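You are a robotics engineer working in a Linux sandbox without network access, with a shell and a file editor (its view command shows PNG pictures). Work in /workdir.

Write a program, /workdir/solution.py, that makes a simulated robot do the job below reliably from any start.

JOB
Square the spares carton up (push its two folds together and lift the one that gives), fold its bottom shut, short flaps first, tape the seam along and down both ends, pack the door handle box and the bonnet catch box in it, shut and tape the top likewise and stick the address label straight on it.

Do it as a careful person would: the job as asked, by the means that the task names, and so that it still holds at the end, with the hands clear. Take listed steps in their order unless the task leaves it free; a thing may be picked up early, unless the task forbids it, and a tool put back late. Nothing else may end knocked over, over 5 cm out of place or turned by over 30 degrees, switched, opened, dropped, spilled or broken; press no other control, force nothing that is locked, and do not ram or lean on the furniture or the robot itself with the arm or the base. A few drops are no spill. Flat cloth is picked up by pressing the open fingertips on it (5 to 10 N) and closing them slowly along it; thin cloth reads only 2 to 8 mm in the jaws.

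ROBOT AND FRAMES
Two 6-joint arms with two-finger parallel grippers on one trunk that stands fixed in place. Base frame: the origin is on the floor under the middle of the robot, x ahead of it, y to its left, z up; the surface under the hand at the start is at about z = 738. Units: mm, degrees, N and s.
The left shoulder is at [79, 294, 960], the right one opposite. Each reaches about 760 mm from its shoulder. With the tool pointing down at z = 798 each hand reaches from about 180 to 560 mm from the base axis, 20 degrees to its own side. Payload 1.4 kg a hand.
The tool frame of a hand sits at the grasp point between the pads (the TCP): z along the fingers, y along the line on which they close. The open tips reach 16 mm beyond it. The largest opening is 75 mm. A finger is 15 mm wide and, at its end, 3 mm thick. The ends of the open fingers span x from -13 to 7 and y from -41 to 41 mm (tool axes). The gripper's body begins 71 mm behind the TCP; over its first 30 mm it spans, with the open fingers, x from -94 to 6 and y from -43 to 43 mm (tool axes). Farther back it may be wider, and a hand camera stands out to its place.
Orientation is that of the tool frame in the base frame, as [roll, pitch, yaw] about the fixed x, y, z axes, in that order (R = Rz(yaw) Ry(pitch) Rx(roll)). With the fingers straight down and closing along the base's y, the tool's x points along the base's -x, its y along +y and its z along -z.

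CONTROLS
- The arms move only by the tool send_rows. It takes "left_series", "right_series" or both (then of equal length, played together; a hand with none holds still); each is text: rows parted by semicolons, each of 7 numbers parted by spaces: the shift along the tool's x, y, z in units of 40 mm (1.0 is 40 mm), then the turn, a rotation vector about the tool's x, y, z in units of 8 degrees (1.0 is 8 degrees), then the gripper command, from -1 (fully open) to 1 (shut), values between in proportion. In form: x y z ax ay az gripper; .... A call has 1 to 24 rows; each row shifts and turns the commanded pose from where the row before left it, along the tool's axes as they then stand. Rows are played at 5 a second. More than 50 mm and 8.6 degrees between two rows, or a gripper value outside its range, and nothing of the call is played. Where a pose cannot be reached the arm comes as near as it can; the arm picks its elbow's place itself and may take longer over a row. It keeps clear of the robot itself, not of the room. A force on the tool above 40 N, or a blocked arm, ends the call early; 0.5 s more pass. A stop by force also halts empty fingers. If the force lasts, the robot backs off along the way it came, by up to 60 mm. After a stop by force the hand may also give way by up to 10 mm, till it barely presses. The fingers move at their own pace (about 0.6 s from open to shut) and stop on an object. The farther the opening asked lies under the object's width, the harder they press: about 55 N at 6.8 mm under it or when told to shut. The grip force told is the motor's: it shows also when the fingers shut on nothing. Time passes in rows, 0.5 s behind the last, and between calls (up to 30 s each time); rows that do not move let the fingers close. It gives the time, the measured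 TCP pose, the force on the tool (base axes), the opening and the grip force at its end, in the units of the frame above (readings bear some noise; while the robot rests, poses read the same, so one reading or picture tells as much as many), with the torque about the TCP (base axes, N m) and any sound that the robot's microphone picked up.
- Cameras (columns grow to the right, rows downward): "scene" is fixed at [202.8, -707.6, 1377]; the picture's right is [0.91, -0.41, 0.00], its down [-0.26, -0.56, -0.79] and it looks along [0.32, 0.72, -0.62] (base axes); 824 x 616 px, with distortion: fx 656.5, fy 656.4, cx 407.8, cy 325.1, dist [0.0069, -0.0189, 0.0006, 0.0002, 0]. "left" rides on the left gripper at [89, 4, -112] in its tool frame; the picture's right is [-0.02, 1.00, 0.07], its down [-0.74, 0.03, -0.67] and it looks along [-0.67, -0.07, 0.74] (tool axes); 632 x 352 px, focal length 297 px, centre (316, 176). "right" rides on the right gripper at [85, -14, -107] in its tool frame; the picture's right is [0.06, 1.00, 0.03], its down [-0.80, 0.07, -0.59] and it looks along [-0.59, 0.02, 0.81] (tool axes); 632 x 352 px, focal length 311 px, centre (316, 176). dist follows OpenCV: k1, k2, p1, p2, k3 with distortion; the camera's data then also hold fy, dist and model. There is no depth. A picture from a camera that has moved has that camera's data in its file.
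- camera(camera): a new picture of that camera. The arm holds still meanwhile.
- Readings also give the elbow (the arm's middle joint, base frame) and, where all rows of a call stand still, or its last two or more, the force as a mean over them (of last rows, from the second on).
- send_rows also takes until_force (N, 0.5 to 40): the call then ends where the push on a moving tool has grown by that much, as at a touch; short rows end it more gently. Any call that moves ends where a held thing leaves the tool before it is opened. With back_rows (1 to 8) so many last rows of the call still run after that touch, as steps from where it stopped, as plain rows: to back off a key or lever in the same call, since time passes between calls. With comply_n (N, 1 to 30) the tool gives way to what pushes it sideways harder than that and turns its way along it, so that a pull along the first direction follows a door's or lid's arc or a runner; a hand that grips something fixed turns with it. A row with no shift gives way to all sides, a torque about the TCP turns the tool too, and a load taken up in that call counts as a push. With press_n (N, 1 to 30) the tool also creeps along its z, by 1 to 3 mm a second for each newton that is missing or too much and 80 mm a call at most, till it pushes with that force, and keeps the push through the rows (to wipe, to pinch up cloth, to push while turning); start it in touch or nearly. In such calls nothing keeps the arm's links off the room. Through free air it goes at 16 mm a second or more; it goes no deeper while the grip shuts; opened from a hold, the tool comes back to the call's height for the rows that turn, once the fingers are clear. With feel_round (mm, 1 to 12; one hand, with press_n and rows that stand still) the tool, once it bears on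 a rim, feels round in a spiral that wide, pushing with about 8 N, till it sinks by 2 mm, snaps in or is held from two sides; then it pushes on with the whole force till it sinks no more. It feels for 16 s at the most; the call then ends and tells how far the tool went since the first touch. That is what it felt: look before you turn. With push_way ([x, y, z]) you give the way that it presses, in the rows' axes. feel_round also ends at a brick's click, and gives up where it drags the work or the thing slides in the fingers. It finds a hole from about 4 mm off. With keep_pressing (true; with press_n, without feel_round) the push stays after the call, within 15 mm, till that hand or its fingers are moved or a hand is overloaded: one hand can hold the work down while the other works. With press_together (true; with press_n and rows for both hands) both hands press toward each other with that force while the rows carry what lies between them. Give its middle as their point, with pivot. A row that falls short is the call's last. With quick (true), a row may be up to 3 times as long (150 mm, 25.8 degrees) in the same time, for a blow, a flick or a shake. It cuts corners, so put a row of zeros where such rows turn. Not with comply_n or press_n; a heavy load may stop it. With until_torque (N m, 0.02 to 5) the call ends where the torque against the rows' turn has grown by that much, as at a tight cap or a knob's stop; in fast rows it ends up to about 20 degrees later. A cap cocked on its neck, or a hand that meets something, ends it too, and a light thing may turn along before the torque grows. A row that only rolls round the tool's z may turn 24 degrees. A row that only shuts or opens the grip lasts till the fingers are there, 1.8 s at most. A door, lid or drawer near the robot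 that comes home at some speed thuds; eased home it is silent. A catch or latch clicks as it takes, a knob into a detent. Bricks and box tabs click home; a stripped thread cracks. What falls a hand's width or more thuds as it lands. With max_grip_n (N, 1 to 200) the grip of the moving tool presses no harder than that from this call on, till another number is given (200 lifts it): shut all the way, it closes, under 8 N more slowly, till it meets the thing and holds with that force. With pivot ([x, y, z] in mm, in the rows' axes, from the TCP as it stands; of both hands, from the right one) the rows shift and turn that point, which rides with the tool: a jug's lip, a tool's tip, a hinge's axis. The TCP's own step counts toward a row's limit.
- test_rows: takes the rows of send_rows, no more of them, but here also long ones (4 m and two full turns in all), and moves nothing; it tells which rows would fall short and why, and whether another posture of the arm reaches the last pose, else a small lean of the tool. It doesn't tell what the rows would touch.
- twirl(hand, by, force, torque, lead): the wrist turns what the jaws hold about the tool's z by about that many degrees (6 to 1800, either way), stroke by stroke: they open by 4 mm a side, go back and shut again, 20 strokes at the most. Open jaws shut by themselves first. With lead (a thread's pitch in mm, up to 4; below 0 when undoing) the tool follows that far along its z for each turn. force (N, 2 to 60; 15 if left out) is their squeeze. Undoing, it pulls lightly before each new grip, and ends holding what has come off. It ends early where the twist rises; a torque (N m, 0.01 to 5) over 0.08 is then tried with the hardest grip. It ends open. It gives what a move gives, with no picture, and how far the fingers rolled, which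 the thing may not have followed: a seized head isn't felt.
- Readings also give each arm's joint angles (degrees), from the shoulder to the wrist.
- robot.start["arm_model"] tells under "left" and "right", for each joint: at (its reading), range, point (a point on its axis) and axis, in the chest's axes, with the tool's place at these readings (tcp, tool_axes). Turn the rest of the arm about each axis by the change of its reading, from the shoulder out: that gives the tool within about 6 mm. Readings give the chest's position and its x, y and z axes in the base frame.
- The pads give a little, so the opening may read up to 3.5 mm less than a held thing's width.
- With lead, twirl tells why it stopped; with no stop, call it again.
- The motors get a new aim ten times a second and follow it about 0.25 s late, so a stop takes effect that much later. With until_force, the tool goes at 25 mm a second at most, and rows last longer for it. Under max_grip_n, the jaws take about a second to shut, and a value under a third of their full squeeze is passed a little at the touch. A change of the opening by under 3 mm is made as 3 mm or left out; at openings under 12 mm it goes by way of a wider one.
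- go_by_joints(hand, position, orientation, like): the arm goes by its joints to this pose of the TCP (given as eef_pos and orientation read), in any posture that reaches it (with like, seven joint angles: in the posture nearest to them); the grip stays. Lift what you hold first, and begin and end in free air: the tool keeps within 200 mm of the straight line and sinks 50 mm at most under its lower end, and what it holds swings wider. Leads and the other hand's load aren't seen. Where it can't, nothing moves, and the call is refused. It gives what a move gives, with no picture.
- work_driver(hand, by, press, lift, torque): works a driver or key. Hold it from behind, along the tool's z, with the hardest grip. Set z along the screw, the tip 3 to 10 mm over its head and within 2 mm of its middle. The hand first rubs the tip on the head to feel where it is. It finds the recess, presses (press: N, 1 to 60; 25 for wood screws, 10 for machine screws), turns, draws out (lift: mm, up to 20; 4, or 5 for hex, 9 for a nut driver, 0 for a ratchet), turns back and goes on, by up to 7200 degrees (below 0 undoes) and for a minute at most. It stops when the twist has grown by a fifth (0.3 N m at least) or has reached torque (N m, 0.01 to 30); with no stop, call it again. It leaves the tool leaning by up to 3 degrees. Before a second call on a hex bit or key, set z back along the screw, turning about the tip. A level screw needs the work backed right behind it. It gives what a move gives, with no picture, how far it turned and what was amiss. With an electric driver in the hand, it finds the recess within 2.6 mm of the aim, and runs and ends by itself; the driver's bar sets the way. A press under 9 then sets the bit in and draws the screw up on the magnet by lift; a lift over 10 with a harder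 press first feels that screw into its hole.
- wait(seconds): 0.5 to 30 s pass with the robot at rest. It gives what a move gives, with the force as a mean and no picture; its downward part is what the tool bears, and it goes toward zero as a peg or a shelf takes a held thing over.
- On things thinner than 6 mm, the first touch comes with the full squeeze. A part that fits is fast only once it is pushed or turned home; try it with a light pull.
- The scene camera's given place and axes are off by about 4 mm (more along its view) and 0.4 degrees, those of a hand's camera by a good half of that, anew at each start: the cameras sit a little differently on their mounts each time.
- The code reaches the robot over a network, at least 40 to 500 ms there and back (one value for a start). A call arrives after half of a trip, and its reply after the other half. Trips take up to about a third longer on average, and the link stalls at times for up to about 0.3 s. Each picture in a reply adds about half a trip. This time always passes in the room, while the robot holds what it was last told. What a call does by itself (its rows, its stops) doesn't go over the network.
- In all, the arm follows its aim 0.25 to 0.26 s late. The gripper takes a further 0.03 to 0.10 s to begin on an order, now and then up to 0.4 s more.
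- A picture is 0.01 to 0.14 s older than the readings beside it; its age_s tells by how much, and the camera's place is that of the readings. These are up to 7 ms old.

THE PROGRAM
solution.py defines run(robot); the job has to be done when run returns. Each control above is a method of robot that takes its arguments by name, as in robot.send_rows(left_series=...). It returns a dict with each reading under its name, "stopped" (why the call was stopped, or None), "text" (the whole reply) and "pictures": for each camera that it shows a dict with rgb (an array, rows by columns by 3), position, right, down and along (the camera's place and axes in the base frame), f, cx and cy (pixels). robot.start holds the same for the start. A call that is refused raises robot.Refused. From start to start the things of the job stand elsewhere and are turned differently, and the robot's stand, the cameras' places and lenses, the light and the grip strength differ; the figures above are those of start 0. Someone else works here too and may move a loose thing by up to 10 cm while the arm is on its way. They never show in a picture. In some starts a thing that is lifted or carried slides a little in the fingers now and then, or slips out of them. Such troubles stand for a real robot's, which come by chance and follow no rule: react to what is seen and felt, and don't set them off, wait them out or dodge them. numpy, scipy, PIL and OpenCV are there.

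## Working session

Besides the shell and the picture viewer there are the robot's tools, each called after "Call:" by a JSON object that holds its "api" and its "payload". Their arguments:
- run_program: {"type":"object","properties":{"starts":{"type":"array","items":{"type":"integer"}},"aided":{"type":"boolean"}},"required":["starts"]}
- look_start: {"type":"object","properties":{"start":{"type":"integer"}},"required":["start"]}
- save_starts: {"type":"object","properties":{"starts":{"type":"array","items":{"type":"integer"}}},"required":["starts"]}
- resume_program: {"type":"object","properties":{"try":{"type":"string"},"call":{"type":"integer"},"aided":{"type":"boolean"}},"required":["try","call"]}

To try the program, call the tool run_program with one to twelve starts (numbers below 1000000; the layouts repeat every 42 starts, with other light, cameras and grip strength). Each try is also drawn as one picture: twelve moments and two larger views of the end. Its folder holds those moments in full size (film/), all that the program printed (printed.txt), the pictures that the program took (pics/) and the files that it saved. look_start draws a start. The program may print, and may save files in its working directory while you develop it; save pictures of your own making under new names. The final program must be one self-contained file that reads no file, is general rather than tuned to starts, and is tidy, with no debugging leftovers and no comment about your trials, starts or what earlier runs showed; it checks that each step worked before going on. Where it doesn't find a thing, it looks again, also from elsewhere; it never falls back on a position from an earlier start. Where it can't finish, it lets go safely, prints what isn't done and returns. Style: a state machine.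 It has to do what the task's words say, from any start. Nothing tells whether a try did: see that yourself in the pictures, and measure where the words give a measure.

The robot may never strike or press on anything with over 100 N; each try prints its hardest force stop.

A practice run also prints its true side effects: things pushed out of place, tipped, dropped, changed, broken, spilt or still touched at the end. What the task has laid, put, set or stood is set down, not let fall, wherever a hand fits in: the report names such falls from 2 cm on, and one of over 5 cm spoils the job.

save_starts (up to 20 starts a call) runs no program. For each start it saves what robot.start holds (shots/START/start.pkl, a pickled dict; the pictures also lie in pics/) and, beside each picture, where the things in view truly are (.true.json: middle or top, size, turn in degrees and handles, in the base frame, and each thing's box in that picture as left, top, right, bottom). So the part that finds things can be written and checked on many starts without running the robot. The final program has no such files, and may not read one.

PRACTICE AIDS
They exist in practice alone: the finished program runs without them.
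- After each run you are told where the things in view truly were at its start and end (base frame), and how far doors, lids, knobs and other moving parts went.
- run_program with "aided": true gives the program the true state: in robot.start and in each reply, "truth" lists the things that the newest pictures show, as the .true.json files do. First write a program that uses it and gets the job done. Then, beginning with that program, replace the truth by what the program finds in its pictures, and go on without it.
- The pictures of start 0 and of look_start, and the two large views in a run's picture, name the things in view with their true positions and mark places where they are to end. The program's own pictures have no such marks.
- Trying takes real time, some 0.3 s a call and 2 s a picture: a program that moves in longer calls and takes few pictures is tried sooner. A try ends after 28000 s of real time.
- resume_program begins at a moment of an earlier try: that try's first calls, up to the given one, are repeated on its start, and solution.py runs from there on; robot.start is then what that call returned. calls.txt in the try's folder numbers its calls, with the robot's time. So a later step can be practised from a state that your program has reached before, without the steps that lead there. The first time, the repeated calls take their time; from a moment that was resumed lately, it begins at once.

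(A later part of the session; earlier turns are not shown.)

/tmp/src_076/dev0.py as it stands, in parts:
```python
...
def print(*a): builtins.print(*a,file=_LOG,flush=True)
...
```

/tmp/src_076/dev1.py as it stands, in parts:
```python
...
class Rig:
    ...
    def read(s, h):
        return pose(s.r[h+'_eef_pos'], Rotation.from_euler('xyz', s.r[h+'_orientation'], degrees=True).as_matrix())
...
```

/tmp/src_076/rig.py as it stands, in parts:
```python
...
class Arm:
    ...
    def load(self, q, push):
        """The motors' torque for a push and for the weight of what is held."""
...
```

Call:
{"api": "run_program", "payload": {"starts": [23,25,26,27,28,29,30,31,32,34], "aided": true}}

```text
start 23: the program ran to its end; ended at 2026 s after 988 calls; force stops 0; side effects: none; picture: runs/076_start23/film.png
truly, at the start (base frame, mm): spares carton middle [484.0, -283.0, 740.0], turned -92.0 degrees; door handle box middle [355.0, 29.0, 755.0], turned -70.0 degrees; spares carton inside top [439.0, -281.0, 817.0], turned -92.0 degrees; bonnet catch box middle [345.0, 176.0, 756.0], turned 180.0 degrees; address label middle [557.0, 5.0, 813.0], turned -80.0 degrees; spares carton left bottom flap middle [400.0, -250.0, 746.0], turned to 0.0 degrees (shut 90.0, open 0.0); spares carton front bottom flap middle [395.0, -280.0, 740.0], turned to 0.0 degrees (shut 90.0, open 0.0); spares carton left wall middle [485.0, -253.0, 746.0], turned to 2.0 degrees (shut 90.0, open 0.0); spares carton back bottom flap middle [389.0, -429.0, 749.0], turned to 0.0 degrees (shut 90.0, open 0.0); spares carton right bottom flap middle [392.0, -460.0, 742.0], turned to -0.0 degrees (shut 90.0, open 0.0); spares carton back wall middle [478.0, -433.0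, 749.0], turned to 178.0 degrees (shut 90.0, open 0.0); spares carton left top flap middle [570.0, -257.0, 746.0], turned to 0.0 degrees (shut 90.0, open 0.0); spares carton front top flap middle [572.0, -287.0, 740.0], turned to 0.0 degrees (shut 90.0, open 0.0); spares carton right wall middle [476.0, -463.0, 742.0], turned to 2.0 degrees (shut 90.0, open 0.0); spares carton back top flap middle [566.0, -437.0, 749.0], turned to 0.0 degrees (shut 90.0, open 0.0); label feeder middle [583.0, 10.0, 776.0], turned -80.0 degrees
truly, at the end (base frame, mm): spares carton middle [495.0, -134.0, 790.0], turned -42.0 degrees; address label middle [464.0, -167.0, 843.0], turned -135.0 degrees; spares carton back top flap middle [422.0, -223.0, 841.0], turned to 90.2 degrees (shut 90.0, open 0.0); spares carton left top flap middle [396.0, -146.0, 837.0], turned to 90.0 degrees (shut 90.0, open 0.0); spares carton back wall middle [397.0, -252.0, 791.0], turned to 92.4 degrees (shut 90.0, open 0.0); spares carton left wall middle [366.0, -121.0, 791.0], turned to 87.6 degrees (shut 90.0, open 0.0); spares carton right top flap middle [496.0, -240.0, 837.0], turned to 89.9 degrees (shut 90.0, open 0.0); spares carton front top flap middle [470.0, -162.0, 841.0], turned to 90.1 degrees (shut 90.0, open 0.0); spares carton right wall middle [525.0, -264.0, 791.0], turned to 87.6 degrees (shut 90.0, open 0.0)
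truly, parts that move: spares carton left bottom flap turns from 90 (shut) to 0 (open) degrees: 0 at the start, -15.7 to 148.5 on the way, 89.7 at the end; spares carton front bottom flap turns from 90 (shut) to 0 (open) degrees: 0 at the start, -15.3 to 90.3 on the way, 90 at the end; spares carton left wall turns from 90 (shut) to 0 (open) degrees: 2 at the start, 2 to 135 on the way, 87.6 at the end; spares carton back bottom flap turns from 90 (shut) to 0 (open) degrees: 0 at the start, -19.8 to 90.3 on the way, 90 at the end; spares carton right bottom flap turns from 90 (shut) to 0 (open) degrees: -0 at the start, -0 to 144.4 on the way, 89.7 at the end; spares carton back wall turns from 90 (shut) to 0 (open) degrees: 178 at the start, 45 to 178 on the way, 92.4 at the end; spares carton left top flap turns from 90 (shut) to 0 (open) degrees: 0 at the start, -15.8 to 149.7 on the way, 90 at the end; spares carton front top flap turns from 90 (shut) to 0 (open) degrees: 0 at the start, -0.8 to 90.3 on the way, 90.1 at the end

start 25: the program ran to its end; ended at 2312 s after 1151 calls; force stops 0; side effects: none; picture: runs/076_start25/film.png
truly, at the start (base frame, mm): spares carton middle [373.0, -157.0, 750.0], turned -147.0 degrees; door handle box middle [602.0, -17.0, 765.0], turned -104.0 degrees; spares carton inside top [348.0, -120.0, 827.0], turned -147.0 degrees; bonnet catch box middle [467.0, -14.0, 766.0], turned 84.0 degrees; address label middle [707.0, -90.0, 823.0], turned -165.0 degrees; spares carton left wall middle [398.0, -140.0, 756.0], turned to 2.0 degrees (shut 90.0, open 0.0); spares carton back wall middle [247.0, -239.0, 759.0], turned to 178.0 degrees (shut 90.0, open 0.0); spares carton front top flap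 middle [421.0, -231.0, 750.0], turned to 0.0 degrees (shut 90.0, open 0.0); spares carton left top flap middle [444.0, -211.0, 756.0], turned to 0.0 degrees (shut 90.0, open 0.0); spares carton back top flap middle [296.0, -313.0, 759.0], turned to 0.0 degrees (shut 90.0, open 0.0); spares carton front bottom flap middle [324.0, -83.0, 750.0], turned to 0.0 degrees (shut 90.0, open 0.0); spares carton left bottom flap middle [351.0, -69.0, 756.0], turned to 0.0 degrees (shut 90.0, open 0.0); spares carton back bottom flap middle [199.0, -165.0, 759.0], turned to 0.0 degrees (shut 90.0, open 0.0); spares carton right bottom flap middle [176.0, -185.0, 752.0], turned to -0.0 degrees (shut 90.0, open 0.0); blue tape gun middle [162.0, -501.0, 777.0], turned -6.0 degrees; leaflet middle [637.0, -472.0, 881.0], turned -143.0 degrees
truly, at the end (base frame, mm): spares carton middle [466.0, -33.0, 800.0], turned -43.0 degrees; address label middle [436.0, -61.0, 854.0], turned -130.0 degrees; spares carton back top flap middle [393.0, -122.0, 851.0], turned to 90.2 degrees (shut 90.0, open 0.0); spares carton back wall middle [367.0, -150.0, 801.0], turned to 92.5 degrees (shut 90.0, open 0.0); blue tape gun middle [159.0, -499.0, 777.0], turned -5.0 degrees; spares carton right top flap middle [466.0, -139.0, 847.0], turned to 90.0 degrees (shut 90.0, open 0.0); spares carton left top flap middle [367.0, -44.0, 847.0], turned to 90.0 degrees (shut 90.0, open 0.0); spares carton left wall middle [338.0, -19.0, 801.0], turned to 87.5 degrees (shut 90.0, open 0.0); spares carton front top flap middle [440.0, -61.0, 851.0], turned to 90.3 degrees (shut 90.0, open 0.0); spares carton right wall middle [495.0, -164.0, 801.0], turned to 87.5 degrees (shut 90.0, open 0.0)
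truly, parts that move: spares carton left wall turns from 90 (shut) to 0 (open) degrees: 2 at the start, 2 to 135 on the way, 87.5 at the end; spares carton back wall turns from 90 (shut) to 0 (open) degrees: 178 at the start, 45 to 178 on the way, 92.5 at the end; spares carton front top flap turns from 90 (shut) to 0 (open) degrees: 0 at the start, -18.7 to 90.3 on the way, 90.3 at the end; spares carton left top flap turns from 90 (shut) to 0 (open) degrees: 0 at the start, -15.2 to 149.1 on the way, 90 at the end; spares carton back top flap turns from 90 (shut) to 0 (open) degrees: 0 at the start, -8.1 to 90.3 on the way, 90.2 at the end; spares carton front bottom flap turns from 90 (shut) to 0 (open) degrees: 0 at the start, -13.9 to 90.3 on the way, 90 at the end; spares carton left bottom flap turns from 90 (shut) to 0 (open) degrees: 0 at the start, -15.2 to 148.9 on the way, 89.7 at the end; spares carton back bottom flap turns from 90 (shut) to 0 (open) degrees: 0 at the start, -16.2 to 90.3 on the way, 90 at the end

start 26: the program ran to its end; ended at 950 s after 564 calls; force stops 0; side effects: none; picture: runs/076_start26/film.png
truly, at the start (base frame, mm): spares carton middle [400.0, -149.0, 733.0], turned -84.0 degrees; door handle box middle [311.0, 22.0, 749.0], turned 136.0 degrees; spares carton inside top [356.0, -153.0, 809.0], turned -84.0 degrees; bonnet catch box middle [276.0, 156.0, 750.0], turned -13.0 degrees; address label middle [514.0, 130.0, 806.0], turned -84.0 degrees; spares carton back bottom flap middle [328.0, -307.0, 742.0], turned to 0.0 degrees (shut 90.0, open 0.0); spares carton right bottom flap middle [335.0, -337.0, 735.0], turned to -0.0 degrees (shut 90.0, open 0.0); spares carton back wall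 middle [416.0, -298.0, 742.0], turned to 178.0 degrees (shut 90.0, open 0.0); spares carton right wall middle [419.0, -328.0, 735.0], turned to 2.0 degrees (shut 90.0, open 0.0); spares carton front bottom flap middle [312.0, -158.0, 733.0], turned to 0.0 degrees (shut 90.0, open 0.0); spares carton left bottom flap middle [313.0, -128.0, 739.0], turned to 0.0 degrees (shut 90.0, open 0.0); spares carton back top flap middle [504.0, -288.0, 742.0], turned to 0.0 degrees (shut 90.0, open 0.0); label feeder middle [540.0, 133.0, 768.0], turned -84.0 degrees; spares carton right top flap middle [504.0, -319.0, 735.0], turned to -0.0 degrees (shut 90.0, open 0.0); spares carton left wall middle [397.0, -119.0, 739.0], turned to 2.0 degrees (shut 90.0, open 0.0); spares carton front top flap middle [489.0, -139.0, 733.0], turned to 0.0 degrees (shut 90.0, open 0.0)
truly, at the end (base frame, mm): spares carton middle [365.0, -152.0, 857.0], turned -43.0 degrees; door handle box middle [308.0, 67.0, 749.0], turned -178.0 degrees; spares carton inside top [417.0, -95.0, 902.0], turned -43.0 degrees; bonnet catch box middle [276.0, 156.0, 750.0], turned -13.0 degrees; address label middle [514.0, 130.0, 806.0], turned -84.0 degrees; spares carton left bottom flap middle [367.0, -51.0, 904.0], turned to 89.8 degrees (shut 90.0, open 0.0); spares carton front bottom flap middle [385.0, -129.0, 931.0], turned to 52.9 degrees (shut 90.0, open 0.0); spares carton back bottom flap middle [451.0, -64.0, 931.0], turned to 53.0 degrees (shut 90.0, open 0.0); spares carton left wall middle [340.0, -24.0, 857.0], turned to 88.3 degrees (shut 90.0, open 0.0); spares carton right bottom flap middle [470.0, -142.0, 905.0], turned to 88.4 degrees (shut 90.0, open 0.0); spares carton back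 wall middle [472.0, -42.0, 857.0], turned to 91.7 degrees (shut 90.0, open 0.0); blue tape gun middle [506.0, -542.0, 758.0], turned 155.0 degrees; spares carton left top flap middle [341.0, -25.0, 772.0], turned to 1.4 degrees (shut 90.0, open 0.0); spares carton right wall middle [497.0, -169.0, 857.0], turned to 88.3 degrees (shut 90.0, open 0.0); spares carton front top flap middle [365.0, -151.0, 768.0], turned to 0.7 degrees (shut 90.0, open 0.0); spares carton right top flap middle [496.0, -169.0, 772.0], turned to 0.8 degrees (shut 90.0, open 0.0)
truly, parts that move: spares carton back bottom flap turns from 90 (shut) to 0 (open) degrees: 0 at the start, -15.9 to 90.3 on the way, 53 at the end; spares carton right bottom flap turns from 90 (shut) to 0 (open) degrees: -0 at the start, -0.1 to 144.6 on the way, 88.4 at the end; spares carton back wall turns from 90 (shut) to 0 (open) degrees: 178 at the start, 45 to 178 on the way, 91.7 at the end; spares carton right wall turns from 90 (shut) to 0 (open) degrees: 2 at the start, 2 to 135 on the way, 88.3 at the end; spares carton front bottom flap turns from 90 (shut) to 0 (open) degrees: 0 at the start, -15.1 to 90.3 on the way, 52.9 at the end; spares carton left bottom flap turns from 90 (shut) to 0 (open) degrees: 0 at the start, -14.8 to 149.5 on the way, 89.8 at the end; spares carton back top flap turns from 90 (shut) to 0 (open) degrees: 0 at the start, -0.3 to 2.2 on the way, 1.2 at the end; spares carton right top flap turns from 90 (shut) to 0 (open) degrees: -0 at the start, -0 to 0.8 on the way, 0.8 at the end

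start 27: the program ran to its end; ended at 1832 s after 954 calls; force stops 0; side effects: none; picture: runs/076_start27/film.png
truly, at the start (base frame, mm): spares carton middle [409.0, -136.0, 738.0], turned -81.0 degrees; door handle box middle [459.0, 19.0, 754.0], turned -9.0 degrees; spares carton inside top [365.0, -143.0, 815.0], turned -81.0 degrees; bonnet catch box middle [452.0, 177.0, 755.0], turned 0.0 degrees; address label middle [614.0, 37.0, 811.0], turned -63.0 degrees; spares carton back bottom flap middle [345.0, -298.0, 747.0], turned to 0.0 degrees (shut 90.0, open 0.0); spares carton back wall middle [433.0, -283.0, 747.0], turned to 178.0 degrees (shut 90.0, open 0.0); spares carton right bottom flap middle [354.0, -327.0, 741.0], turned to -0.0 degrees (shut 90.0, open 0.0); spares carton front bottom flap middle [321.0, -150.0, 738.0], turned to 0.0 degrees (shut 90.0, open 0.0); spares carton right wall middle [438.0, -313.0, 741.0], turned to 2.0 degrees (shut 90.0, open 0.0); spares carton left bottom flap middle [320.0, -119.0, 745.0], turned to 0.0 degrees (shut 90.0, open 0.0); spares carton left wall middle [404.0, -106.0, 745.0], turned to 2.0 degrees (shut 90.0, open 0.0); spares carton back top flap middle [521.0, -269.0, 747.0], turned to 0.0 degrees (shut 90.0, open 0.0); spares carton right top flap middle [522.0, -300.0, 741.0], turned to -0.0 degrees (shut 90.0, open 0.0); spares carton front top flap middle [497.0, -121.0, 738.0], turned to 0.0 degrees (shut 90.0, open 0.0); spares carton left top flap middle [488.0, -92.0, 745.0], turned to 0.0 degrees (shut 90.0, open 0.0)
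truly, at the end (base frame, mm): spares carton middle [429.0, -136.0, 789.0], turned -43.0 degrees; address label middle [402.0, -168.0, 842.0], turned -135.0 degrees; spares carton back top flap middle [355.0, -224.0, 839.0], turned to 90.2 degrees (shut 90.0, open 0.0); spares carton left top flap middle [330.0, -146.0, 835.0], turned to 90.0 degrees (shut 90.0, open 0.0); spares carton back wall middle [328.0, -252.0, 789.0], turned to 92.5 degrees (shut 90.0, open 0.0); spares carton right top flap middle [428.0, -242.0, 835.0], turned to 90.0 degrees (shut 90.0, open 0.0); spares carton front top flap middle [403.0, -164.0, 839.0], turned to 90.3 degrees (shut 90.0, open 0.0); spares carton left wall middle [301.0, -121.0, 789.0], turned to 87.5 degrees (shut 90.0, open 0.0); spares carton right wall middle [457.0, -268.0, 789.0], turned to 87.5 degrees (shut 90.0, open 0.0)
truly, parts that move: spares carton back bottom flap turns from 90 (shut) to 0 (open) degrees: 0 at the start, -19.6 to 90.3 on the way, 90 at the end; spares carton back wall turns from 90 (shut) to 0 (open) degrees: 178 at the start, 45 to 178 on the way, 92.5 at the end; spares carton right bottom flap turns from 90 (shut) to 0 (open) degrees: -0 at the start, -0.2 to 143.8 on the way, 89.7 at the end; spares carton front bottom flap turns from 90 (shut) to 0 (open) degrees: 0 at the start, -14.6 to 90.3 on the way, 90 at the end; spares carton right wall turns from 90 (shut) to 0 (open) degrees: 2 at the start, 2 to 135 on the way, 87.5 at the end; spares carton left bottom flap turns from 90 (shut) to 0 (open) degrees: 0 at the start, -15.6 to 148.7 on the way, 89.7 at the end; spares carton left wall turns from 90 (shut) to 0 (open) degrees: 2 at the start, 2 to 135 on the way, 87.5 at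 the end; spares carton back top flap turns from 90 (shut) to 0 (open) degrees: 0 at the start, -6.7 to 90.3 on the way, 90.2 at the end

start 28: the program ran to its end; ended at 2081 s after 1046 calls; force stops 0; side effects: none; picture: runs/076_start28/film.png
truly, at the start (base frame, mm): spares carton middle [465.0, -106.0, 736.0], turned -96.0 degrees; door handle box middle [334.0, 94.0, 752.0], turned 86.0 degrees; spares carton inside top [420.0, -102.0, 812.0], turned -96.0 degrees; bonnet catch box middle [388.0, 248.0, 753.0], turned -118.0 degrees; address label middle [568.0, 185.0, 809.0], turned -83.0 degrees; spares carton front bottom flap middle [376.0, -97.0, 736.0], turned to 0.0 degrees (shut 90.0, open 0.0); spares carton left bottom flap middle [383.0, -67.0, 742.0], turned to 0.0 degrees (shut 90.0, open 0.0); spares carton back bottom flap middle [361.0, -246.0, 745.0], turned to 0.0 degrees (shut 90.0, open 0.0); spares carton left wall middle [468.0, -76.0, 742.0], turned to 2.0 degrees (shut 90.0, open 0.0); spares carton right bottom flap middle [362.0, -277.0, 738.0], turned to -0.0 degrees (shut 90.0, open 0.0); spares carton back wall middle [450.0, -255.0, 745.0], turned to 178.0 degrees (shut 90.0, open 0.0); label feeder middle [594.0, 188.0, 771.0], turned -83.0 degrees; spares carton right wall middle [447.0, -285.0, 738.0], turned to 2.0 degrees (shut 90.0, open 0.0); spares carton left top flap middle [552.0, -85.0, 742.0], turned to 0.0 degrees (shut 90.0, open 0.0); spares carton front top flap middle [553.0, -115.0, 736.0], turned to 0.0 degrees (shut 90.0, open 0.0); spares carton back top flap middle [538.0, -264.0, 745.0], turned to 0.0 degrees (shut 90.0, open 0.0)
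truly, at the end (base frame, mm): spares carton middle [472.0, -24.0, 786.0], turned -43.0 degrees; address label middle [443.0, -60.0, 839.0], turned -135.0 degrees; spares carton back top flap middle [397.0, -112.0, 837.0], turned to 90.2 degrees (shut 90.0, open 0.0); spares carton back wall middle [371.0, -140.0, 786.0], turned to 92.5 degrees (shut 90.0, open 0.0); spares carton right top flap middle [470.0, -130.0, 833.0], turned to 90.0 degrees (shut 90.0, open 0.0); spares carton left top flap middle [373.0, -33.0, 832.0], turned to 91.6 degrees (shut 90.0, open 0.0); spares carton left wall middle [344.0, -8.0, 786.0], turned to 87.5 degrees (shut 90.0, open 0.0); spares carton front top flap middle [446.0, -52.0, 837.0], turned to 90.3 degrees (shut 90.0, open 0.0); spares carton right wall middle [499.0, -155.0, 786.0], turned to 87.5 degrees (shut 90.0, open 0.0)
truly, parts that move: spares carton front bottom flap turns from 90 (shut) to 0 (open) degrees: 0 at the start, 0 to 90.3 on the way, 90 at the end; spares carton left bottom flap turns from 90 (shut) to 0 (open) degrees: 0 at the start, -14.7 to 150.6 on the way, 89.7 at the end; spares carton back bottom flap turns from 90 (shut) to 0 (open) degrees: 0 at the start, -19.4 to 90.3 on the way, 90 at the end; spares carton left wall turns from 90 (shut) to 0 (open) degrees: 2 at the start, 2 to 135 on the way, 87.5 at the end; spares carton right bottom flap turns from 90 (shut) to 0 (open) degrees: -0 at the start, -0 to 146.1 on the way, 89.7 at the end; spares carton back wall turns from 90 (shut) to 0 (open) degrees: 178 at the start, 45 to 178 on the way, 92.5 at the end; spares carton right wall turns from 90 (shut) to 0 (open) degrees: 2 at the start, 2 to 135 on the way, 87.5 at the end; spares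 carton left top flap turns from 90 (shut) to 0 (open) degrees: 0 at the start, -13.6 to 151.1 on the way, 91.6 at the end

start 29: the program ran to its end; ended at 1872 s after 988 calls; force stops 0; side effects: none; picture: runs/076_start29/film.png
truly, at the start (base frame, mm): spares carton middle [326.0, -188.0, 742.0], turned -64.0 degrees; door handle box middle [408.0, 31.0, 756.0], turned -130.0 degrees; spares carton inside top [286.0, -207.0, 818.0], turned -64.0 degrees; bonnet catch box middle [286.0, 97.0, 757.0], turned 154.0 degrees; address label middle [510.0, 161.0, 815.0], turned -93.0 degrees; spares carton left bottom flap middle [237.0, -198.0, 748.0], turned to 0.0 degrees (shut 90.0, open 0.0); spares carton left wall middle [313.0, -161.0, 748.0], turned to 2.0 degrees (shut 90.0, open 0.0); spares carton front bottom flap middle [247.0, -227.0, 742.0], turned to 0.0 degrees (shut 90.0, open 0.0); spares carton left top flap middle [389.0, -123.0, 748.0], turned to 0.0 degrees (shut 90.0, open 0.0); spares carton front top flap middle [406.0, -148.0, 742.0], turned to 0.0 degrees (shut 90.0, open 0.0); spares carton back bottom flap middle [313.0, -361.0, 751.0], turned to 0.0 degrees (shut 90.0, open 0.0); spares carton back wall middle [393.0, -322.0, 751.0], turned to 178.0 degrees (shut 90.0, open 0.0); spares carton right bottom flap middle [330.0, -387.0, 744.0], turned to -0.0 degrees (shut 90.0, open 0.0); spares carton right wall middle [406.0, -349.0, 744.0], turned to 2.0 degrees (shut 90.0, open 0.0); spares carton back top flap middle [472.0, -282.0, 751.0], turned to 0.0 degrees (shut 90.0, open 0.0); spares carton right top flap middle [482.0, -311.0, 744.0], turned to -0.0 degrees (shut 90.0, open 0.0)
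truly, at the end (base frame, mm): spares carton middle [471.0, -38.0, 792.0], turned -43.0 degrees; address label middle [441.0, -74.0, 845.0], turned -133.0 degrees; spares carton back top flap middle [397.0, -127.0, 843.0], turned to 90.2 degrees (shut 90.0, open 0.0); spares carton back wall middle [371.0, -155.0, 792.0], turned to 92.6 degrees (shut 90.0, open 0.0); spares carton left top flap middle [372.0, -49.0, 839.0], turned to 89.9 degrees (shut 90.0, open 0.0); spares carton right top flap middle [470.0, -145.0, 839.0], turned to 89.9 degrees (shut 90.0, open 0.0); spares carton left wall middle [342.0, -24.0, 792.0], turned to 87.4 degrees (shut 90.0, open 0.0); spares carton front top flap middle [445.0, -66.0, 843.0], turned to 90.2 degrees (shut 90.0, open 0.0); spares carton back bottom flap middle [397.0, -127.0, 742.0], turned to 90.0 degrees (shut 90.0, open 0.0); spares carton right wall middle [499.0, -170.0, 792.0], turned to 87.4 degrees (shut 90.0, open 0.0)
truly, parts that move: spares carton left bottom flap turns from 90 (shut) to 0 (open) degrees: 0 at the start, -16.1 to 148.9 on the way, 89.7 at the end; spares carton left wall turns from 90 (shut) to 0 (open) degrees: 2 at the start, 2 to 135 on the way, 87.4 at the end; spares carton front bottom flap turns from 90 (shut) to 0 (open) degrees: 0 at the start, -15 to 90.3 on the way, 90 at the end; spares carton left top flap turns from 90 (shut) to 0 (open) degrees: 0 at the start, -15.9 to 149.5 on the way, 89.9 at the end; spares carton front top flap turns from 90 (shut) to 0 (open) degrees: 0 at the start, -1.6 to 90.3 on the way, 90.2 at the end; spares carton back bottom flap turns from 90 (shut) to 0 (open) degrees: 0 at the start, -19.7 to 90.3 on the way, 90 at the end; spares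 carton back wall turns from 90 (shut) to 0 (open) degrees: 178 at the start, 45 to 178 on the way, 92.6 at the end; spares carton right bottom flap turns from 90 (shut) to 0 (open) degrees: -0 at the start, -0.3 to 145 on the way, 89.7 at the end

start 30: the program ran to its end; ended at 1697 s after 899 calls; force stops 0; side effects: none; picture: runs/076_start30/film.png
truly, at the start (base frame, mm): spares carton middle [365.0, -22.0, 737.0], turned -88.0 degrees; door handle box middle [362.0, 138.0, 753.0], turned -166.0 degrees; spares carton inside top [320.0, -24.0, 814.0], turned -88.0 degrees; bonnet catch box middle [337.0, 298.0, 754.0], turned -60.0 degrees; address label middle [538.0, 256.0, 811.0], turned -83.0 degrees; spares carton left bottom flap middle [279.0, 5.0, 744.0], turned to 0.0 degrees (shut 90.0, open 0.0); spares carton front bottom flap middle [276.0, -25.0, 737.0], turned to 0.0 degrees (shut 90.0, open 0.0); spares carton back bottom flap middle [281.0, -175.0, 746.0], turned to 0.0 degrees (shut 90.0, open 0.0); spares carton left wall middle [364.0, 8.0, 744.0], turned to 2.0 degrees (shut 90.0, open 0.0); spares carton back wall middle [370.0, -172.0, 746.0], turned to 178.0 degrees (shut 90.0, open 0.0); spares carton right bottom flap middle [286.0, -205.0, 740.0], turned to -0.0 degrees (shut 90.0, open 0.0); spares carton right wall middle [370.0, -203.0, 740.0], turned to 2.0 degrees (shut 90.0, open 0.0); spares carton left top flap middle [449.0, 10.0, 744.0], turned to 0.0 degrees (shut 90.0, open 0.0); spares carton front top flap middle [454.0, -20.0, 737.0], turned to 0.0 degrees (shut 90.0, open 0.0); spares carton back top flap middle [458.0, -170.0, 746.0], turned to 0.0 degrees (shut 90.0, open 0.0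); spares carton right top flap middle [455.0, -200.0, 740.0], turned to -0.0 degrees (shut 90.0, open 0.0)
truly, at the end (base frame, mm): spares carton middle [467.0, -47.0, 788.0], turned -46.0 degrees; address label middle [434.0, -80.0, 840.0], turned -137.0 degrees; spares carton back top flap middle [389.0, -132.0, 838.0], turned to 90.2 degrees (shut 90.0, open 0.0); spares carton back wall middle [362.0, -159.0, 788.0], turned to 92.6 degrees (shut 90.0, open 0.0); spares carton right top flap middle [461.0, -153.0, 835.0], turned to 90.0 degrees (shut 90.0, open 0.0); spares carton left top flap middle [368.0, -53.0, 835.0], turned to 90.0 degrees (shut 90.0, open 0.0); spares carton left wall middle [340.0, -27.0, 788.0], turned to 87.4 degrees (shut 90.0, open 0.0); spares carton front top flap middle [440.0, -74.0, 838.0], turned to 90.3 degrees (shut 90.0, open 0.0); spares carton right wall middle [489.0, -180.0, 788.0], turned to 87.4 degrees (shut 90.0, open 0.0)
truly, parts that move: spares carton left bottom flap turns from 90 (shut) to 0 (open) degrees: 0 at the start, -15.8 to 148.8 on the way, 89.7 at the end; spares carton front bottom flap turns from 90 (shut) to 0 (open) degrees: 0 at the start, -11.7 to 90.3 on the way, 90 at the end; spares carton back bottom flap turns from 90 (shut) to 0 (open) degrees: 0 at the start, -20 to 90.3 on the way, 90 at the end; spares carton left wall turns from 90 (shut) to 0 (open) degrees: 2 at the start, 2 to 135 on the way, 87.4 at the end; spares carton back wall turns from 90 (shut) to 0 (open) degrees: 178 at the start, 45 to 178 on the way, 92.6 at the end; spares carton right bottom flap turns from 90 (shut) to 0 (open) degrees: -0 at the start, -0 to 144.3 on the way, 89.7 at the end; spares carton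 right wall turns from 90 (shut) to 0 (open) degrees: 2 at the start, 2 to 135 on the way, 87.4 at the end; spares carton left top flap turns from 90 (shut) to 0 (open) degrees: 0 at the start, -15.6 to 149.1 on the way, 90 at the end

start 31: the program ran to its end; ended at 1834 s after 906 calls; force stops 0; side effects: none; picture: runs/076_start31/film.png
truly, at the start (base frame, mm): spares carton middle [367.0, -145.0, 746.0], turned -108.0 degrees; door handle box middle [414.0, 86.0, 762.0], turned 167.0 degrees; spares carton inside top [325.0, -131.0, 823.0], turned -108.0 degrees; bonnet catch box middle [492.0, 202.0, 763.0], turned 78.0 degrees; address label middle [615.0, 139.0, 820.0], turned -111.0 degrees; spares carton left bottom flap middle [296.0, -90.0, 753.0], turned to 0.0 degrees (shut 90.0, open 0.0); spares carton front bottom flap middle [283.0, -117.0, 746.0], turned to 0.0 degrees (shut 90.0, open 0.0); spares carton left wall middle [377.0, -116.0, 753.0], turned to 2.0 degrees (shut 90.0, open 0.0); spares carton back bottom flap middle [236.0, -259.0, 756.0], turned to 0.0 degrees (shut 90.0, open 0.0); spares carton back wall middle [320.0, -287.0, 756.0], turned to 178.0 degrees (shut 90.0, open 0.0); spares carton left top flap middle [458.0, -143.0, 753.0], turned to 0.0 degrees (shut 90.0, open 0.0); spares carton front top flap middle [452.0, -173.0, 746.0], turned to 0.0 degrees (shut 90.0, open 0.0); spares carton back top flap middle [404.0, -315.0, 756.0], turned to 0.0 degrees (shut 90.0, open 0.0)
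truly, at the end (base frame, mm): spares carton middle [468.0, -44.0, 797.0], turned -45.0 degrees; address label middle [436.0, -76.0, 850.0], turned -135.0 degrees; spares carton back top flap middle [390.0, -130.0, 848.0], turned to 90.2 degrees (shut 90.0, open 0.0); spares carton back wall middle [363.0, -157.0, 797.0], turned to 92.5 degrees (shut 90.0, open 0.0); spares carton right top flap middle [463.0, -150.0, 844.0], turned to 90.0 degrees (shut 90.0, open 0.0); spares carton left top flap middle [368.0, -51.0, 844.0], turned to 90.0 degrees (shut 90.0, open 0.0); spares carton left wall middle [340.0, -25.0, 797.0], turned to 87.5 degrees (shut 90.0, open 0.0); spares carton front top flap middle [441.0, -71.0, 848.0], turned to 90.3 degrees (shut 90.0, open 0.0); spares carton right wall middle [491.0, -177.0, 797.0], turned to 87.5 degrees (shut 90.0, open 0.0)
truly, parts that move: spares carton left bottom flap turns from 90 (shut) to 0 (open) degrees: 0 at the start, -16.1 to 149.5 on the way, 89.7 at the end; spares carton front bottom flap turns from 90 (shut) to 0 (open) degrees: 0 at the start, -13.9 to 90.3 on the way, 90 at the end; spares carton left wall turns from 90 (shut) to 0 (open) degrees: 2 at the start, 2 to 135 on the way, 87.5 at the end; spares carton back bottom flap turns from 90 (shut) to 0 (open) degrees: 0 at the start, -16.1 to 90.3 on the way, 90 at the end; spares carton back wall turns from 90 (shut) to 0 (open) degrees: 178 at the start, 45 to 178 on the way, 92.5 at the end; spares carton left top flap turns from 90 (shut) to 0 (open) degrees: 0 at the start, -15.6 to 148.9 on the way, 90 at the end; spares carton front top flap turns from 90 (shut) to 0 (open) degrees: 0 at the start, -1.1 to 90.3 on the way, 90.3 at the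 end; spares carton back top flap turns from 90 (shut) to 0 (open) degrees: 0 at the start, -7.8 to 90.3 on the way, 90.2 at the end

start 32: the program ran to its end; ended at 1319 s after 660 calls; force stops 0; side effects: none; picture: runs/076_start32/film.png
truly, at the start (base frame, mm): spares carton middle [393.0, -232.0, 738.0], turned -87.0 degrees; door handle box middle [332.0, 131.0, 755.0], turned 173.0 degrees; spares carton inside top [348.0, -234.0, 815.0], turned -87.0 degrees; bonnet catch box middle [245.0, -16.0, 756.0], turned -163.0 degrees; address label middle [511.0, 152.0, 812.0], turned -60.0 degrees; spares carton left wall middle [391.0, -202.0, 745.0], turned to 2.0 degrees (shut 90.0, open 0.0); spares carton left bottom flap middle [306.0, -206.0, 745.0], turned to 0.0 degrees (shut 90.0, open 0.0); spares carton front bottom flap middle [304.0, -237.0, 738.0], turned to 0.0 degrees (shut 90.0, open 0.0); spares carton left top flap middle [476.0, -198.0, 745.0], turned to 0.0 degrees (shut 90.0, open 0.0); spares carton front top flap middle [481.0, -228.0, 738.0], turned to 0.0 degrees (shut 90.0, open 0.0); spares carton back wall middle [400.0, -382.0, 748.0], turned to 178.0 degrees (shut 90.0, open 0.0); spares carton back bottom flap middle [311.0, -386.0, 748.0], turned to 0.0 degrees (shut 90.0, open 0.0); spares carton back top flap middle [489.0, -377.0, 748.0], turned to 0.0 degrees (shut 90.0, open 0.0); spares carton right wall middle [402.0, -412.0, 741.0], turned to 2.0 degrees (shut 90.0, open 0.0); spares carton right bottom flap middle [317.0, -416.0, 741.0], turned to -0.0 degrees (shut 90.0, open 0.0); spares carton right top flap middle [486.0, -408.0, 741.0], turned to -0.0 degrees (shut 90.0, open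 0.0)
truly, at the end (base frame, mm): spares carton middle [343.0, -194.0, 863.0], turned -43.0 degrees; door handle box middle [332.0, 132.0, 755.0], turned 172.0 degrees; spares carton inside top [396.0, -138.0, 908.0], turned -43.0 degrees; bonnet catch box middle [260.0, 75.0, 756.0], turned -98.0 degrees; address label middle [511.0, 152.0, 812.0], turned -60.0 degrees; blue tape gun middle [387.0, -580.0, 766.0], turned 21.0 degrees; medium grille slat middle [377.0, -887.0, 756.0], turned -90.0 degrees; slat holder middle [377.0, -953.0, 745.0], turned -90.0 degrees; spares carton left wall middle [321.0, -67.0, 863.0], turned to 87.5 degrees (shut 90.0, open 0.0); spares carton left bottom flap middle [347.0, -94.0, 910.0], turned to 90.4 degrees (shut 90.0, open 0.0); spares carton right wall middle [476.0, -213.0, 863.0], turned to 87.5 degrees (shut 90.0, open 0.0); spares carton right top flap middle [476.0, -213.0, 778.0], turned to -0.0 degrees (shut 90.0, open 0.0); spares carton front top flap middle [344.0, -193.0, 774.0], turned to 1.3 degrees (shut 90.0, open 0.0); spares carton back bottom flap middle [432.0, -109.0, 937.0], turned to 53.1 degrees (shut 90.0, open 0.0); spares carton left top flap middle [321.0, -67.0, 778.0], turned to 0.0 degrees (shut 90.0, open 0.0); spares carton right bottom flap middle [449.0, -186.0, 911.0], turned to 88.8 degrees (shut 90.0, open 0.0)
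truly, parts that move: spares carton left wall turns from 90 (shut) to 0 (open) degrees: 2 at the start, 2 to 135 on the way, 87.5 at the end; spares carton left bottom flap turns from 90 (shut) to 0 (open) degrees: 0 at the start, -15.2 to 150 on the way, 90.4 at the end; spares carton front bottom flap turns from 90 (shut) to 0 (open) degrees: 0 at the start, -15.6 to 90.3 on the way, 53.2 at the end; spares carton left top flap turns from 90 (shut) to 0 (open) degrees: 0 at the start, 0 to 0 on the way, 0 at the end; spares carton front top flap turns from 90 (shut) to 0 (open) degrees: 0 at the start, -1.6 to 3.3 on the way, 1.3 at the end; spares carton back wall turns from 90 (shut) to 0 (open) degrees: 178 at the start, 45 to 178 on the way, 92.5 at the end; spares carton back bottom flap turns from 90 (shut) to 0 (open) degrees: 0 at the start, -19.5 to 90.3 on the way, 53.1 at the end; spares carton back top flap turns from 90 (shut) to 0 (open) degrees: 0 at the start, -1.3 to 3.1 on the way, 0.3 at the end

start 34: the program ran to its end; ended at 1213 s after 676 calls; force stops 0; side effects: parcel gun is still touched; picture: runs/076_start34/film.png
truly, at the start (base frame, mm): spares carton middle [364.0, -157.0, 740.0], turned -143.0 degrees; door handle box middle [522.0, 183.0, 755.0], turned 47.0 degrees; spares carton inside top [337.0, -121.0, 816.0], turned -143.0 degrees; bonnet catch box middle [598.0, -122.0, 756.0], turned -47.0 degrees; address label middle [628.0, 52.0, 813.0], turned -158.0 degrees; spares carton left bottom flap middle [337.0, -71.0, 746.0], turned to 0.0 degrees (shut 90.0, open 0.0); spares carton front bottom flap middle [310.0, -86.0, 740.0], turned to 0.0 degrees (shut 90.0, open 0.0); spares carton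 left wall middle [388.0, -139.0, 746.0], turned to 2.0 degrees (shut 90.0, open 0.0); spares carton back bottom flap middle [191.0, -176.0, 749.0], turned to 0.0 degrees (shut 90.0, open 0.0); spares carton back wall middle [244.0, -247.0, 749.0], turned to 178.0 degrees (shut 90.0, open 0.0); spares carton left top flap middle [439.0, -206.0, 746.0], turned to 0.0 degrees (shut 90.0, open 0.0); spares carton front top flap middle [417.0, -228.0, 740.0], turned to 0.0 degrees (shut 90.0, open 0.0); spares carton back top flap middle [297.0, -318.0, 749.0], turned to 0.0 degrees (shut 90.0, open 0.0); label feeder middle [638.0, 28.0, 775.0], turned -158.0 degrees; leaflet middle [664.0, -312.0, 871.0], turned -135.0 degrees
truly, at the end (base frame, mm): spares carton middle [355.0, -151.0, 864.0], turned -43.0 degrees; door handle box middle [522.0, 183.0, 755.0], turned 47.0 degrees; spares carton inside top [408.0, -95.0, 909.0], turned -43.0 degrees; bonnet catch box middle [416.0, 107.0, 756.0], turned 39.0 degrees; address label middle [628.0, 52.0, 813.0], turned -158.0 degrees; blue tape gun middle [521.0, -212.0, 1136.0], turned -38.0 degrees; spares carton left bottom flap middle [359.0, -51.0, 912.0], turned to 89.3 degrees (shut 90.0, open 0.0); spares carton front bottom flap middle [376.0, -129.0, 938.0], turned to 53.1 degrees (shut 90.0, open 0.0); spares carton back bottom flap middle [444.0, -65.0, 938.0], turned to 53.1 degrees (shut 90.0, open 0.0); spares carton left wall middle [332.0, -24.0, 864.0], turned to 87.5 degrees (shut 90.0, open 0.0); spares carton right bottom flap middle [461.0, -143.0, 912.0], turned to 88.8 degrees (shut 90.0, open 0.0); spares carton back wall middle [465.0, -43.0, 864.0], turned to 92.5 degrees (shut 90.0, open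 0.0); spares carton right wall middle [488.0, -170.0, 864.0], turned to 87.5 degrees (shut 90.0, open 0.0); spares carton left top flap middle [333.0, -25.0, 779.0], turned to 1.2 degrees (shut 90.0, open 0.0); spares carton back top flap middle [464.0, -43.0, 776.0], turned to 0.3 degrees (shut 90.0, open 0.0); spares carton right top flap middle [488.0, -170.0, 779.0], turned to 0.0 degrees (shut 90.0, open 0.0)
truly, parts that move: spares carton left bottom flap turns from 90 (shut) to 0 (open) degrees: 0 at the start, -15.8 to 148.6 on the way, 89.3 at the end; spares carton front bottom flap turns from 90 (shut) to 0 (open) degrees: 0 at the start, -14.3 to 90.3 on the way, 53.1 at the end; spares carton left wall turns from 90 (shut) to 0 (open) degrees: 2 at the start, 2 to 135 on the way, 87.5 at the end; spares carton back bottom flap turns from 90 (shut) to 0 (open) degrees: 0 at the start, -17.7 to 90.3 on the way, 53.1 at the end; spares carton back wall turns from 90 (shut) to 0 (open) degrees: 178 at the start, 45 to 178 on the way, 92.5 at the end; spares carton left top flap turns from 90 (shut) to 0 (open) degrees: 0 at the start, 0 to 3.6 on the way, 1.2 at the end; spares carton front top flap turns from 90 (shut) to 0 (open) degrees: 0 at the start, 0 to 3.8 on the way, 1.1 at the end; spares carton back top flap turns from 90 (shut) to 0 (open) degrees: 0 at the start, -1.7 to 1.2 on the way, 0.3 at the end
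```

```bash
cd /workdir; N=12 python3 s.py 076 | cut -c1-200
```

```text
== 076_start23 31:clear t2014 snaps 958 1765
  tape #97 [19. 19. 18. 18. 21.] top min 17 nan 0 [48. 42. 41. 40. 38.]
  [15:pack t1108] see door h #105 (268 84 -60) err [-12 24 0] -0.4 0.16
  [16:check_pack t1150] see carton #108 (426 -104 -62) err [1 3 3] 0.8 skew 91/92 rblf 0/0 3/1 3/0 87/1 0.79
  [16:check_pack t1150] see door h #108 (484 -131 -63) err [11 -5 -7] 3.0 0.31
  tape #148 [22. 22. 23. 24. 25.] top min 43 nan 0 [39. 35. 36. 35. 36.]
  label #156 at [-4. 32.] yaw -2.8 like 0.93
  The carton is packed, taped and labelled.
  [31:clear t2014] peak MB 414
== 076_start25 42:clear t2302 snaps 863 1190 2101
  [9:tape t788] tape: the right hand has strayed from its way
  tape #93 [11. 9. 17. 20. 27.] top min 3 nan 0 [46. 37. 31. 31. 27.]
  [11:check_tape t897] check_tape: the tape does not cover the seam
  [14:tape t972] tape: stopped in row 4 (right hand): the held thing left the tool; the commanded pose is now the measured one
  tape #107 [ 4. 12. 4. 7. 9.] top min 4 nan 0 [38. 26. 22. 20. 19.]
  [16:check_tape t1016] check_tape: the tape does not cover the seam
  tape #119 [ 6. 12. 8. 20. 46.] top min 78 nan 0 [44. 34. 29. 26. 23.]
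  [22:check_turn t1318] see carton #125 (471 -45 -54) err [ 0 -2 0] -0.5 skew 93/88 rblf 0/90 0/90 0/90 0/90 0.99
  [30:pack t1572] ! 1609.9 the right forearm leant on something, up to 6 N
  [30:pack t1572] ! 1611.0 the right forearm leant on something, up to 7 N
  [30:pack t1572] ! 1616.2 the right forearm leant on something, up to 5 N
  tape #174 [44. 48. 45. 24. 31.] top min 78 nan 0 [29. 24. 19. 17. 16.]
== 076_start26 19:recover t950 snaps
  [9:tape t676] ! 702.2 heard: thud
  [9:tape t676] tape: stopped in row 7 (right hand): the held thing left the tool; the commanded pose is now the measured one
  [12:take_gun t740] take_gun: no hand can carry the tape gun to a free place
  [14:take_gun t813] see tape g #104 (455 -608 170) err [-47 -63 13] 14.7 tilt 176 -0.62 NOT FOUND
  [14:take_gun t813] see tape g #106 (455 -608 170) err [-47 -63 13] 14.7 tilt 176 -0.14 NOT FOUND
  [14:take_gun t813] see tape g #108 (455 -608 170) err [-47 -63 13] 14.7 tilt 176 -0.09 NOT FOUND
  [14:take_gun t813] see tape g #110 (455 -608 170) err [-47 -63 13] 14.7 tilt 176 -0.04 NOT FOUND
  [14:take_gun t813] take_gun: the tape gun was not found
  [16:take_gun t884] see tape g #114 (455 -608 170) err [-47 -63 13] 14.7 tilt 176 -0.63 NOT FOUND
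  [16:take_gun t884] see tape g #116 (455 -608 170) err [-47 -63 13] 14.7 tilt 176 -0.14 NOT FOUND
  [16:take_gun t884] see tape g #118 (455 -608 170) err [-47 -63 13] 14.7 tilt 176 -0.09 NOT FOUND
  [16:take_gun t884] see tape g #120 (455 -608 170) err [-47 -63 13] 14.7 tilt 176 -0.02 NOT FOUND
== 076_start27 31:clear t1822 snaps 765 1586
  [9:tape t675] sight #80 slid 12 swung 1.3 support 1328
  tape #85 [ 6. 10. 16. 11. 15.] top min 17 nan 0 [35. 33. 31. 28. 23.]
  tape #139 [15. 15. 12. 14. 17.] top min 28 nan 0 [23. 23. 22. 21. 21.]
  label #147 at [-1. 35.] yaw -1.8 like 0.88
  The carton is packed, taped and labelled.
  [31:clear t1822] peak MB 377
== 076_start28 38:clear t2070 snaps 799 1005 1873 1874
  [10:tape t703] see carton #80 (419 -105 -41) err [10 -9 1] -1.0 skew 85/88 rblf 108/89 57/53 90/91 63/53 0.82
  tape #85 [26. 24. 26. 28. 33.] top min 61 nan 0 [72. 17. 6. 6. 8.]
  [11:check_tape t835] check_tape: the tape does not cover the seam
  [14:tape t910] see carton #92 (426 -108 -39) err [ 13 -11 1] -0.9 skew 90/88 rblf 111/90 108/90 111/91 108/90 0.85
  tape #97 [ 25. 24. 30. 32. 146.] top min 52 nan 0 [66. 51. 34. 23. 17.]
  [21:check_pack t1242] see carton #112 (444 -122 -52) err [ 6 -10 3] 1.2 skew 91/92 rblf -9/-1 0/-3 -6/0 0/0 0.77
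  [24:pack t1311] see bonnet #118 (405 234 -121) err [10 1 0] -0.4 0.46
  [24:pack t1311] see bonnet #118 (405 234 -121) err [10 1 0] -0.5 0.43
  [24:pack t1311] pack: stopped in row 5 (left hand): the held thing left the tool; the commanded pose is now the measured one
  [28:fold_short t1422] see carton #129 (381 -77 -79) err [ 7 -9 3] 4.4 skew 90/92 rblf 9/1 0/-3 -3/1 -3/0 0.51
  tape #153 [ 21. 25. 23. 25. 116.] top min 21 nan 0 [44. 7. 28. 29. 12.]
  label #158 at [-2. 27.] yaw -1.1 like 0.83
== 076_start29 34:clear t1862 snaps 816 1610
  [10:tape t722] sight #86 slid 10 swung 1.0 support 1012
  tape #91 [15. 15. 14. 14. 16.] top min 64 nan 0 [27. 21. 20. 19. 19.]
  [16:pack t1001] pack: stopped in row 6 (right hand): the held thing left the tool; the commanded pose is now the measured one
  [19:check_pack t1086] see door h #111 (487 -148 110) err [ 8 6 11] 6.5 0.55
  tape #144 [22. 23. 21. 26. 23.] top min 49 nan 0 [71. 32. 26. 26. 26.]
  label #149 at [-0. 30.] yaw -0.2 like 0.91
  [31:clear t1774] clear: stopped in row 9 (right hand): the held thing left the tool; the commanded pose is now the measured one
  The carton is packed, taped and labelled.
  [34:clear t1862] peak MB 398
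== 076_start30 29:clear t1687 snaps 757 1491
  tape #85 [22. 28. 26. 27. 27.] top min 67 nan 0 [30. 25. 22. 20. 20.]
  tape #133 [25. 24. 27. 33. 32.] top min 64 nan 0 [36. 24. 20. 19. 18.]
  label #138 at [-3. 30.] yaw -0.8 like 0.94
  The carton is packed, taped and labelled.
  [29:clear t1687] peak MB 369
== 076_start31 32:clear t1819 snaps 913 1658
  [9:tape t749] tape: stopped in row 1 (right hand): the held thing left the tool; the commanded pose is now the measured one
  tape #98 [13. 10. 9. 9. 16.] top min 108 nan 0 [31. 31. 31. 30. 29.]
  [27:check_tape t1692] see carton #141 (410 -99 -44) err [-3 0 3] -0.4 skew 94/92 rblf 42/90 81/90 87/90 84/90 0.94
  tape #143 [15. 18. 21. 24. 27.] top min 46 nan 0 [52. 41. 39. 40. 38.]
  label #148 at [-3. 31.] yaw 0.4 like 0.96
  The carton is packed, taped and labelled.
  [32:clear t1819] peak MB 379
== 076_start32 26:recover t1319 snaps
  [10:tape t827] sight #86 slid -34 swung 0.0 support -216
  [10:tape t827] tape: the tape gun has shifted in the jaws
  [14:tape t952] sight #97 slid -12 swung -0.0 support -139
  [14:tape t952] tape: the tape gun has shifted in the jaws
  [18:tape t1076] sight #108 slid -35 swung 0.0 support -238
  [18:tape t1076] tape: the tape gun has shifted in the jaws
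  [22:tape t1197] tape: the tape gun has shifted in the jaws
  [25:take_gun t1282] take_gun: stopped in row 8 (right hand): the held thing left the tool; the commanded pose is now the measured one
  Not done: tape the bottom; pack the door handle box; pack the bonnet catch box; fold the top; tape the top; stick the label on straight; put the tape 
  [26:recover t1319] peak MB 400
== 076_start34 26:recover t1213 snaps
  [10:take_gun t798] take_gun: stopped in row 9 (right hand): the held thing left the tool; the commanded pose is now the measured one
  [13:tape t872] tape: the tape gun has shifted in the jaws
  [17:tape t976] tape: the tape gun has shifted in the jaws
  [21:tape t1080] tape: the tape gun has shifted in the jaws
  [25:tape t1187] tape: the tape gun has shifted in the jaws
  Not done: tape the bottom; pack the door handle box; pack the bonnet catch box; fold the top; tape the top; stick the label on straight; put the tape 
  [26:recover t1213] peak MB 513
```

```bash
cd /workdir && cat > /tmp/a.py <<'E'
exec(open('/workdir/tools/snap.py').read())
for d in sorted(glob.glob('runs/0[5-7][0-9]*')):
    try: L=pickle.load(open(d+'/log.pkl','rb'))
    except Exception: continue
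    if 'snaps' not in L: continue
    C=L['calls']
    for i,(n,kw,r) in enumerate(C):
        if r.get('stopped') and 'left the tool' in r['stopped']:
            h='left' if '(left' in r['stopped'] else 'right'
            j=i-1
            while C[j][2].get(h+'_grasp_force',99)>5: j-=1
            st=[s[0] for s in L['snaps'] if s[1]<r['clock']][-1]
            p=[c[2] for c in C[:i] if h+'_width' in c[2]][-1]
            after=[t for c in C[i:i+40] for t in c[2].get('truth') or [] if ('gun' in t['name'] if p[h+'_width']<30 else 'box' in t['name'])]
            print(d[5:],st,r['clock'],'held %.0f s'%(r['clock']-C[j][2]['clock']),'z %.0f'%r[h+'_eef_pos'][2],'w',p[h+'_width'],'F',p[h+'_grasp_force'],'->',r[h+'_width'],r.get('heard'),[t['tilt'] for t in after[-2:]])
E
python3 /tmp/a.py; grep -n "sight\|tape:" runs/076_start3[24]/out.txt runs/076_start25/out.txt| cut -c1-150
```

```text
050_start13 lay_out 218.4 held 7 s z 814 w 41.1 F 16.3 -> 13.0 None [0, 0]
052_start13 tape 722.1 held 21 s z 936 w 21.8 F 59.8 -> 0.0 thud [0, 0]
055_start13 tape 705.6 held 5 s z 879 w 21.8 F 60.8 -> 0.0 None [0, 0]
062_start12 lay_out 216.9 held 7 s z 836 w 54.6 F 16.0 -> 28.3 None [0, 0]
062_start12 recover 218.4 held 0 s z 837 w 10.1 F 0.0 -> 0.0 None [0, 0]
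069_start12 recover 390.9 held 1 s z 963 w 36.0 F 3.1 -> 35.7 None [0, 0]
069_start12 recover 433.3 held 1 s z 966 w 36.4 F 4.6 -> 35.7 None [0, 0]
069_start12 fold_short 527.0 held 20 s z 922 w 36.8 F 6.1 -> 35.7 None [0, 0]
069_start15 fold_short 473.2 held 1 s z 965 w 36.2 F 3.3 -> 35.8 None [0, 0]
069_start24 fold_short 476.8 held 2 s z 959 w 36.0 F 2.8 -> 35.7 None [0, 0]
069_start33 fold_short 498.5 held 27 s z 962 w 36.9 F 8.0 -> 35.6 None [0, 0]
073_start21 fold_short 441.9 held 1 s z 953 w 36.0 F 3.6 -> 35.7 None [0, 0]
075_start9 tape 898.4 held 29 s z 1037 w 21.8 F 52.5 -> 0.0 None [90, 90]
076_start25 tape 986.9 held 21 s z 883 w 22.0 F 54.7 -> 0.0 None [0, 0]
076_start26 tape 702.2 held 31 s z 1180 w 21.8 F 55.2 -> 0.0 thud []
076_start28 pack 1336.2 held 8 s z 884 w 51.7 F 15.9 -> 41.8 None [0, 3]
076_start29 pack 1022.9 held 5 s z 814 w 41.0 F 16.1 -> 30.7 None [0, 0]
076_start29 clear 1797.3 held 4 s z 839 w 21.8 F 56.3 -> 0.0 None [0, 0]
076_start31 tape 749.5 held 2 s z 843 w 0.0 F 42.6 -> 0.0 None [0, 0]
076_start32 take_gun 1317.9 held 5 s z 826 w 21.8 F 53.9 -> 0.0 None [0, 0]
076_start34 take_gun 824.1 held 4 s z 832 w 21.8 F 58.6 -> 0.0 None [2, 64]
runs/076_start32/out.txt:35:  sight #86 slid -34 swung 0.0 support -216
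runs/076_start32/out.txt:36:tape: the tape gun has shifted in the jaws
runs/076_start32/out.txt:48:  sight #97 slid -12 swung -0.0 support -139
runs/076_start32/out.txt:49:tape: the tape gun has shifted in the jaws
runs/076_start32/out.txt:61:  sight #108 slid -35 swung 0.0 support -238
runs/076_start32/out.txt:62:tape: the tape gun has shifted in the jaws
runs/076_start32/out.txt:74:  sight #119 slid -2 swung 0.0 support -160
runs/076_start32/out.txt:75:tape: the tape gun has shifted in the jaws
runs/076_start34/out.txt:47:  sight #100 slid 3 swung -0.0 support -73
runs/076_start34/out.txt:48:tape: the tape gun has shifted in the jaws
runs/076_start34/out.txt:60:  sight #111 slid 2 swung -0.0 support -76
runs/076_start34/out.txt:61:tape: the tape gun has shifted in the jaws
runs/076_start34/out.txt:73:  sight #122 slid 1 swung -0.0 support -85
runs/076_start34/out.txt:74:tape: the tape gun has shifted in the jaws
runs/076_start34/out.txt:86:  sight #133 slid 2 swung -0.0 support -50
runs/076_start34/out.txt:87:tape: the tape gun has shifted in the jaws
runs/076_start25/out.txt:34:  sight #86 slid 0 swung 1.9 support 228
runs/076_start25/out.txt:39:tape: the right hand has strayed from its way
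runs/076_start25/out.txt:48:check_tape: the tape does not cover the seam
runs/076_start25/out.txt:58:tape: stopped in row 4 (right hand): the held thing left the tool; the commanded pose is now the measured one
runs/076_start25/out.txt:65:check_tape: the tape does not cover the seam
runs/076_start25/out.txt:75:  sight #115 slid 7 swung -1.4 support 358
runs/076_start25/out.txt:148:  sight #170 slid 5 swung -0.8 support 220
```

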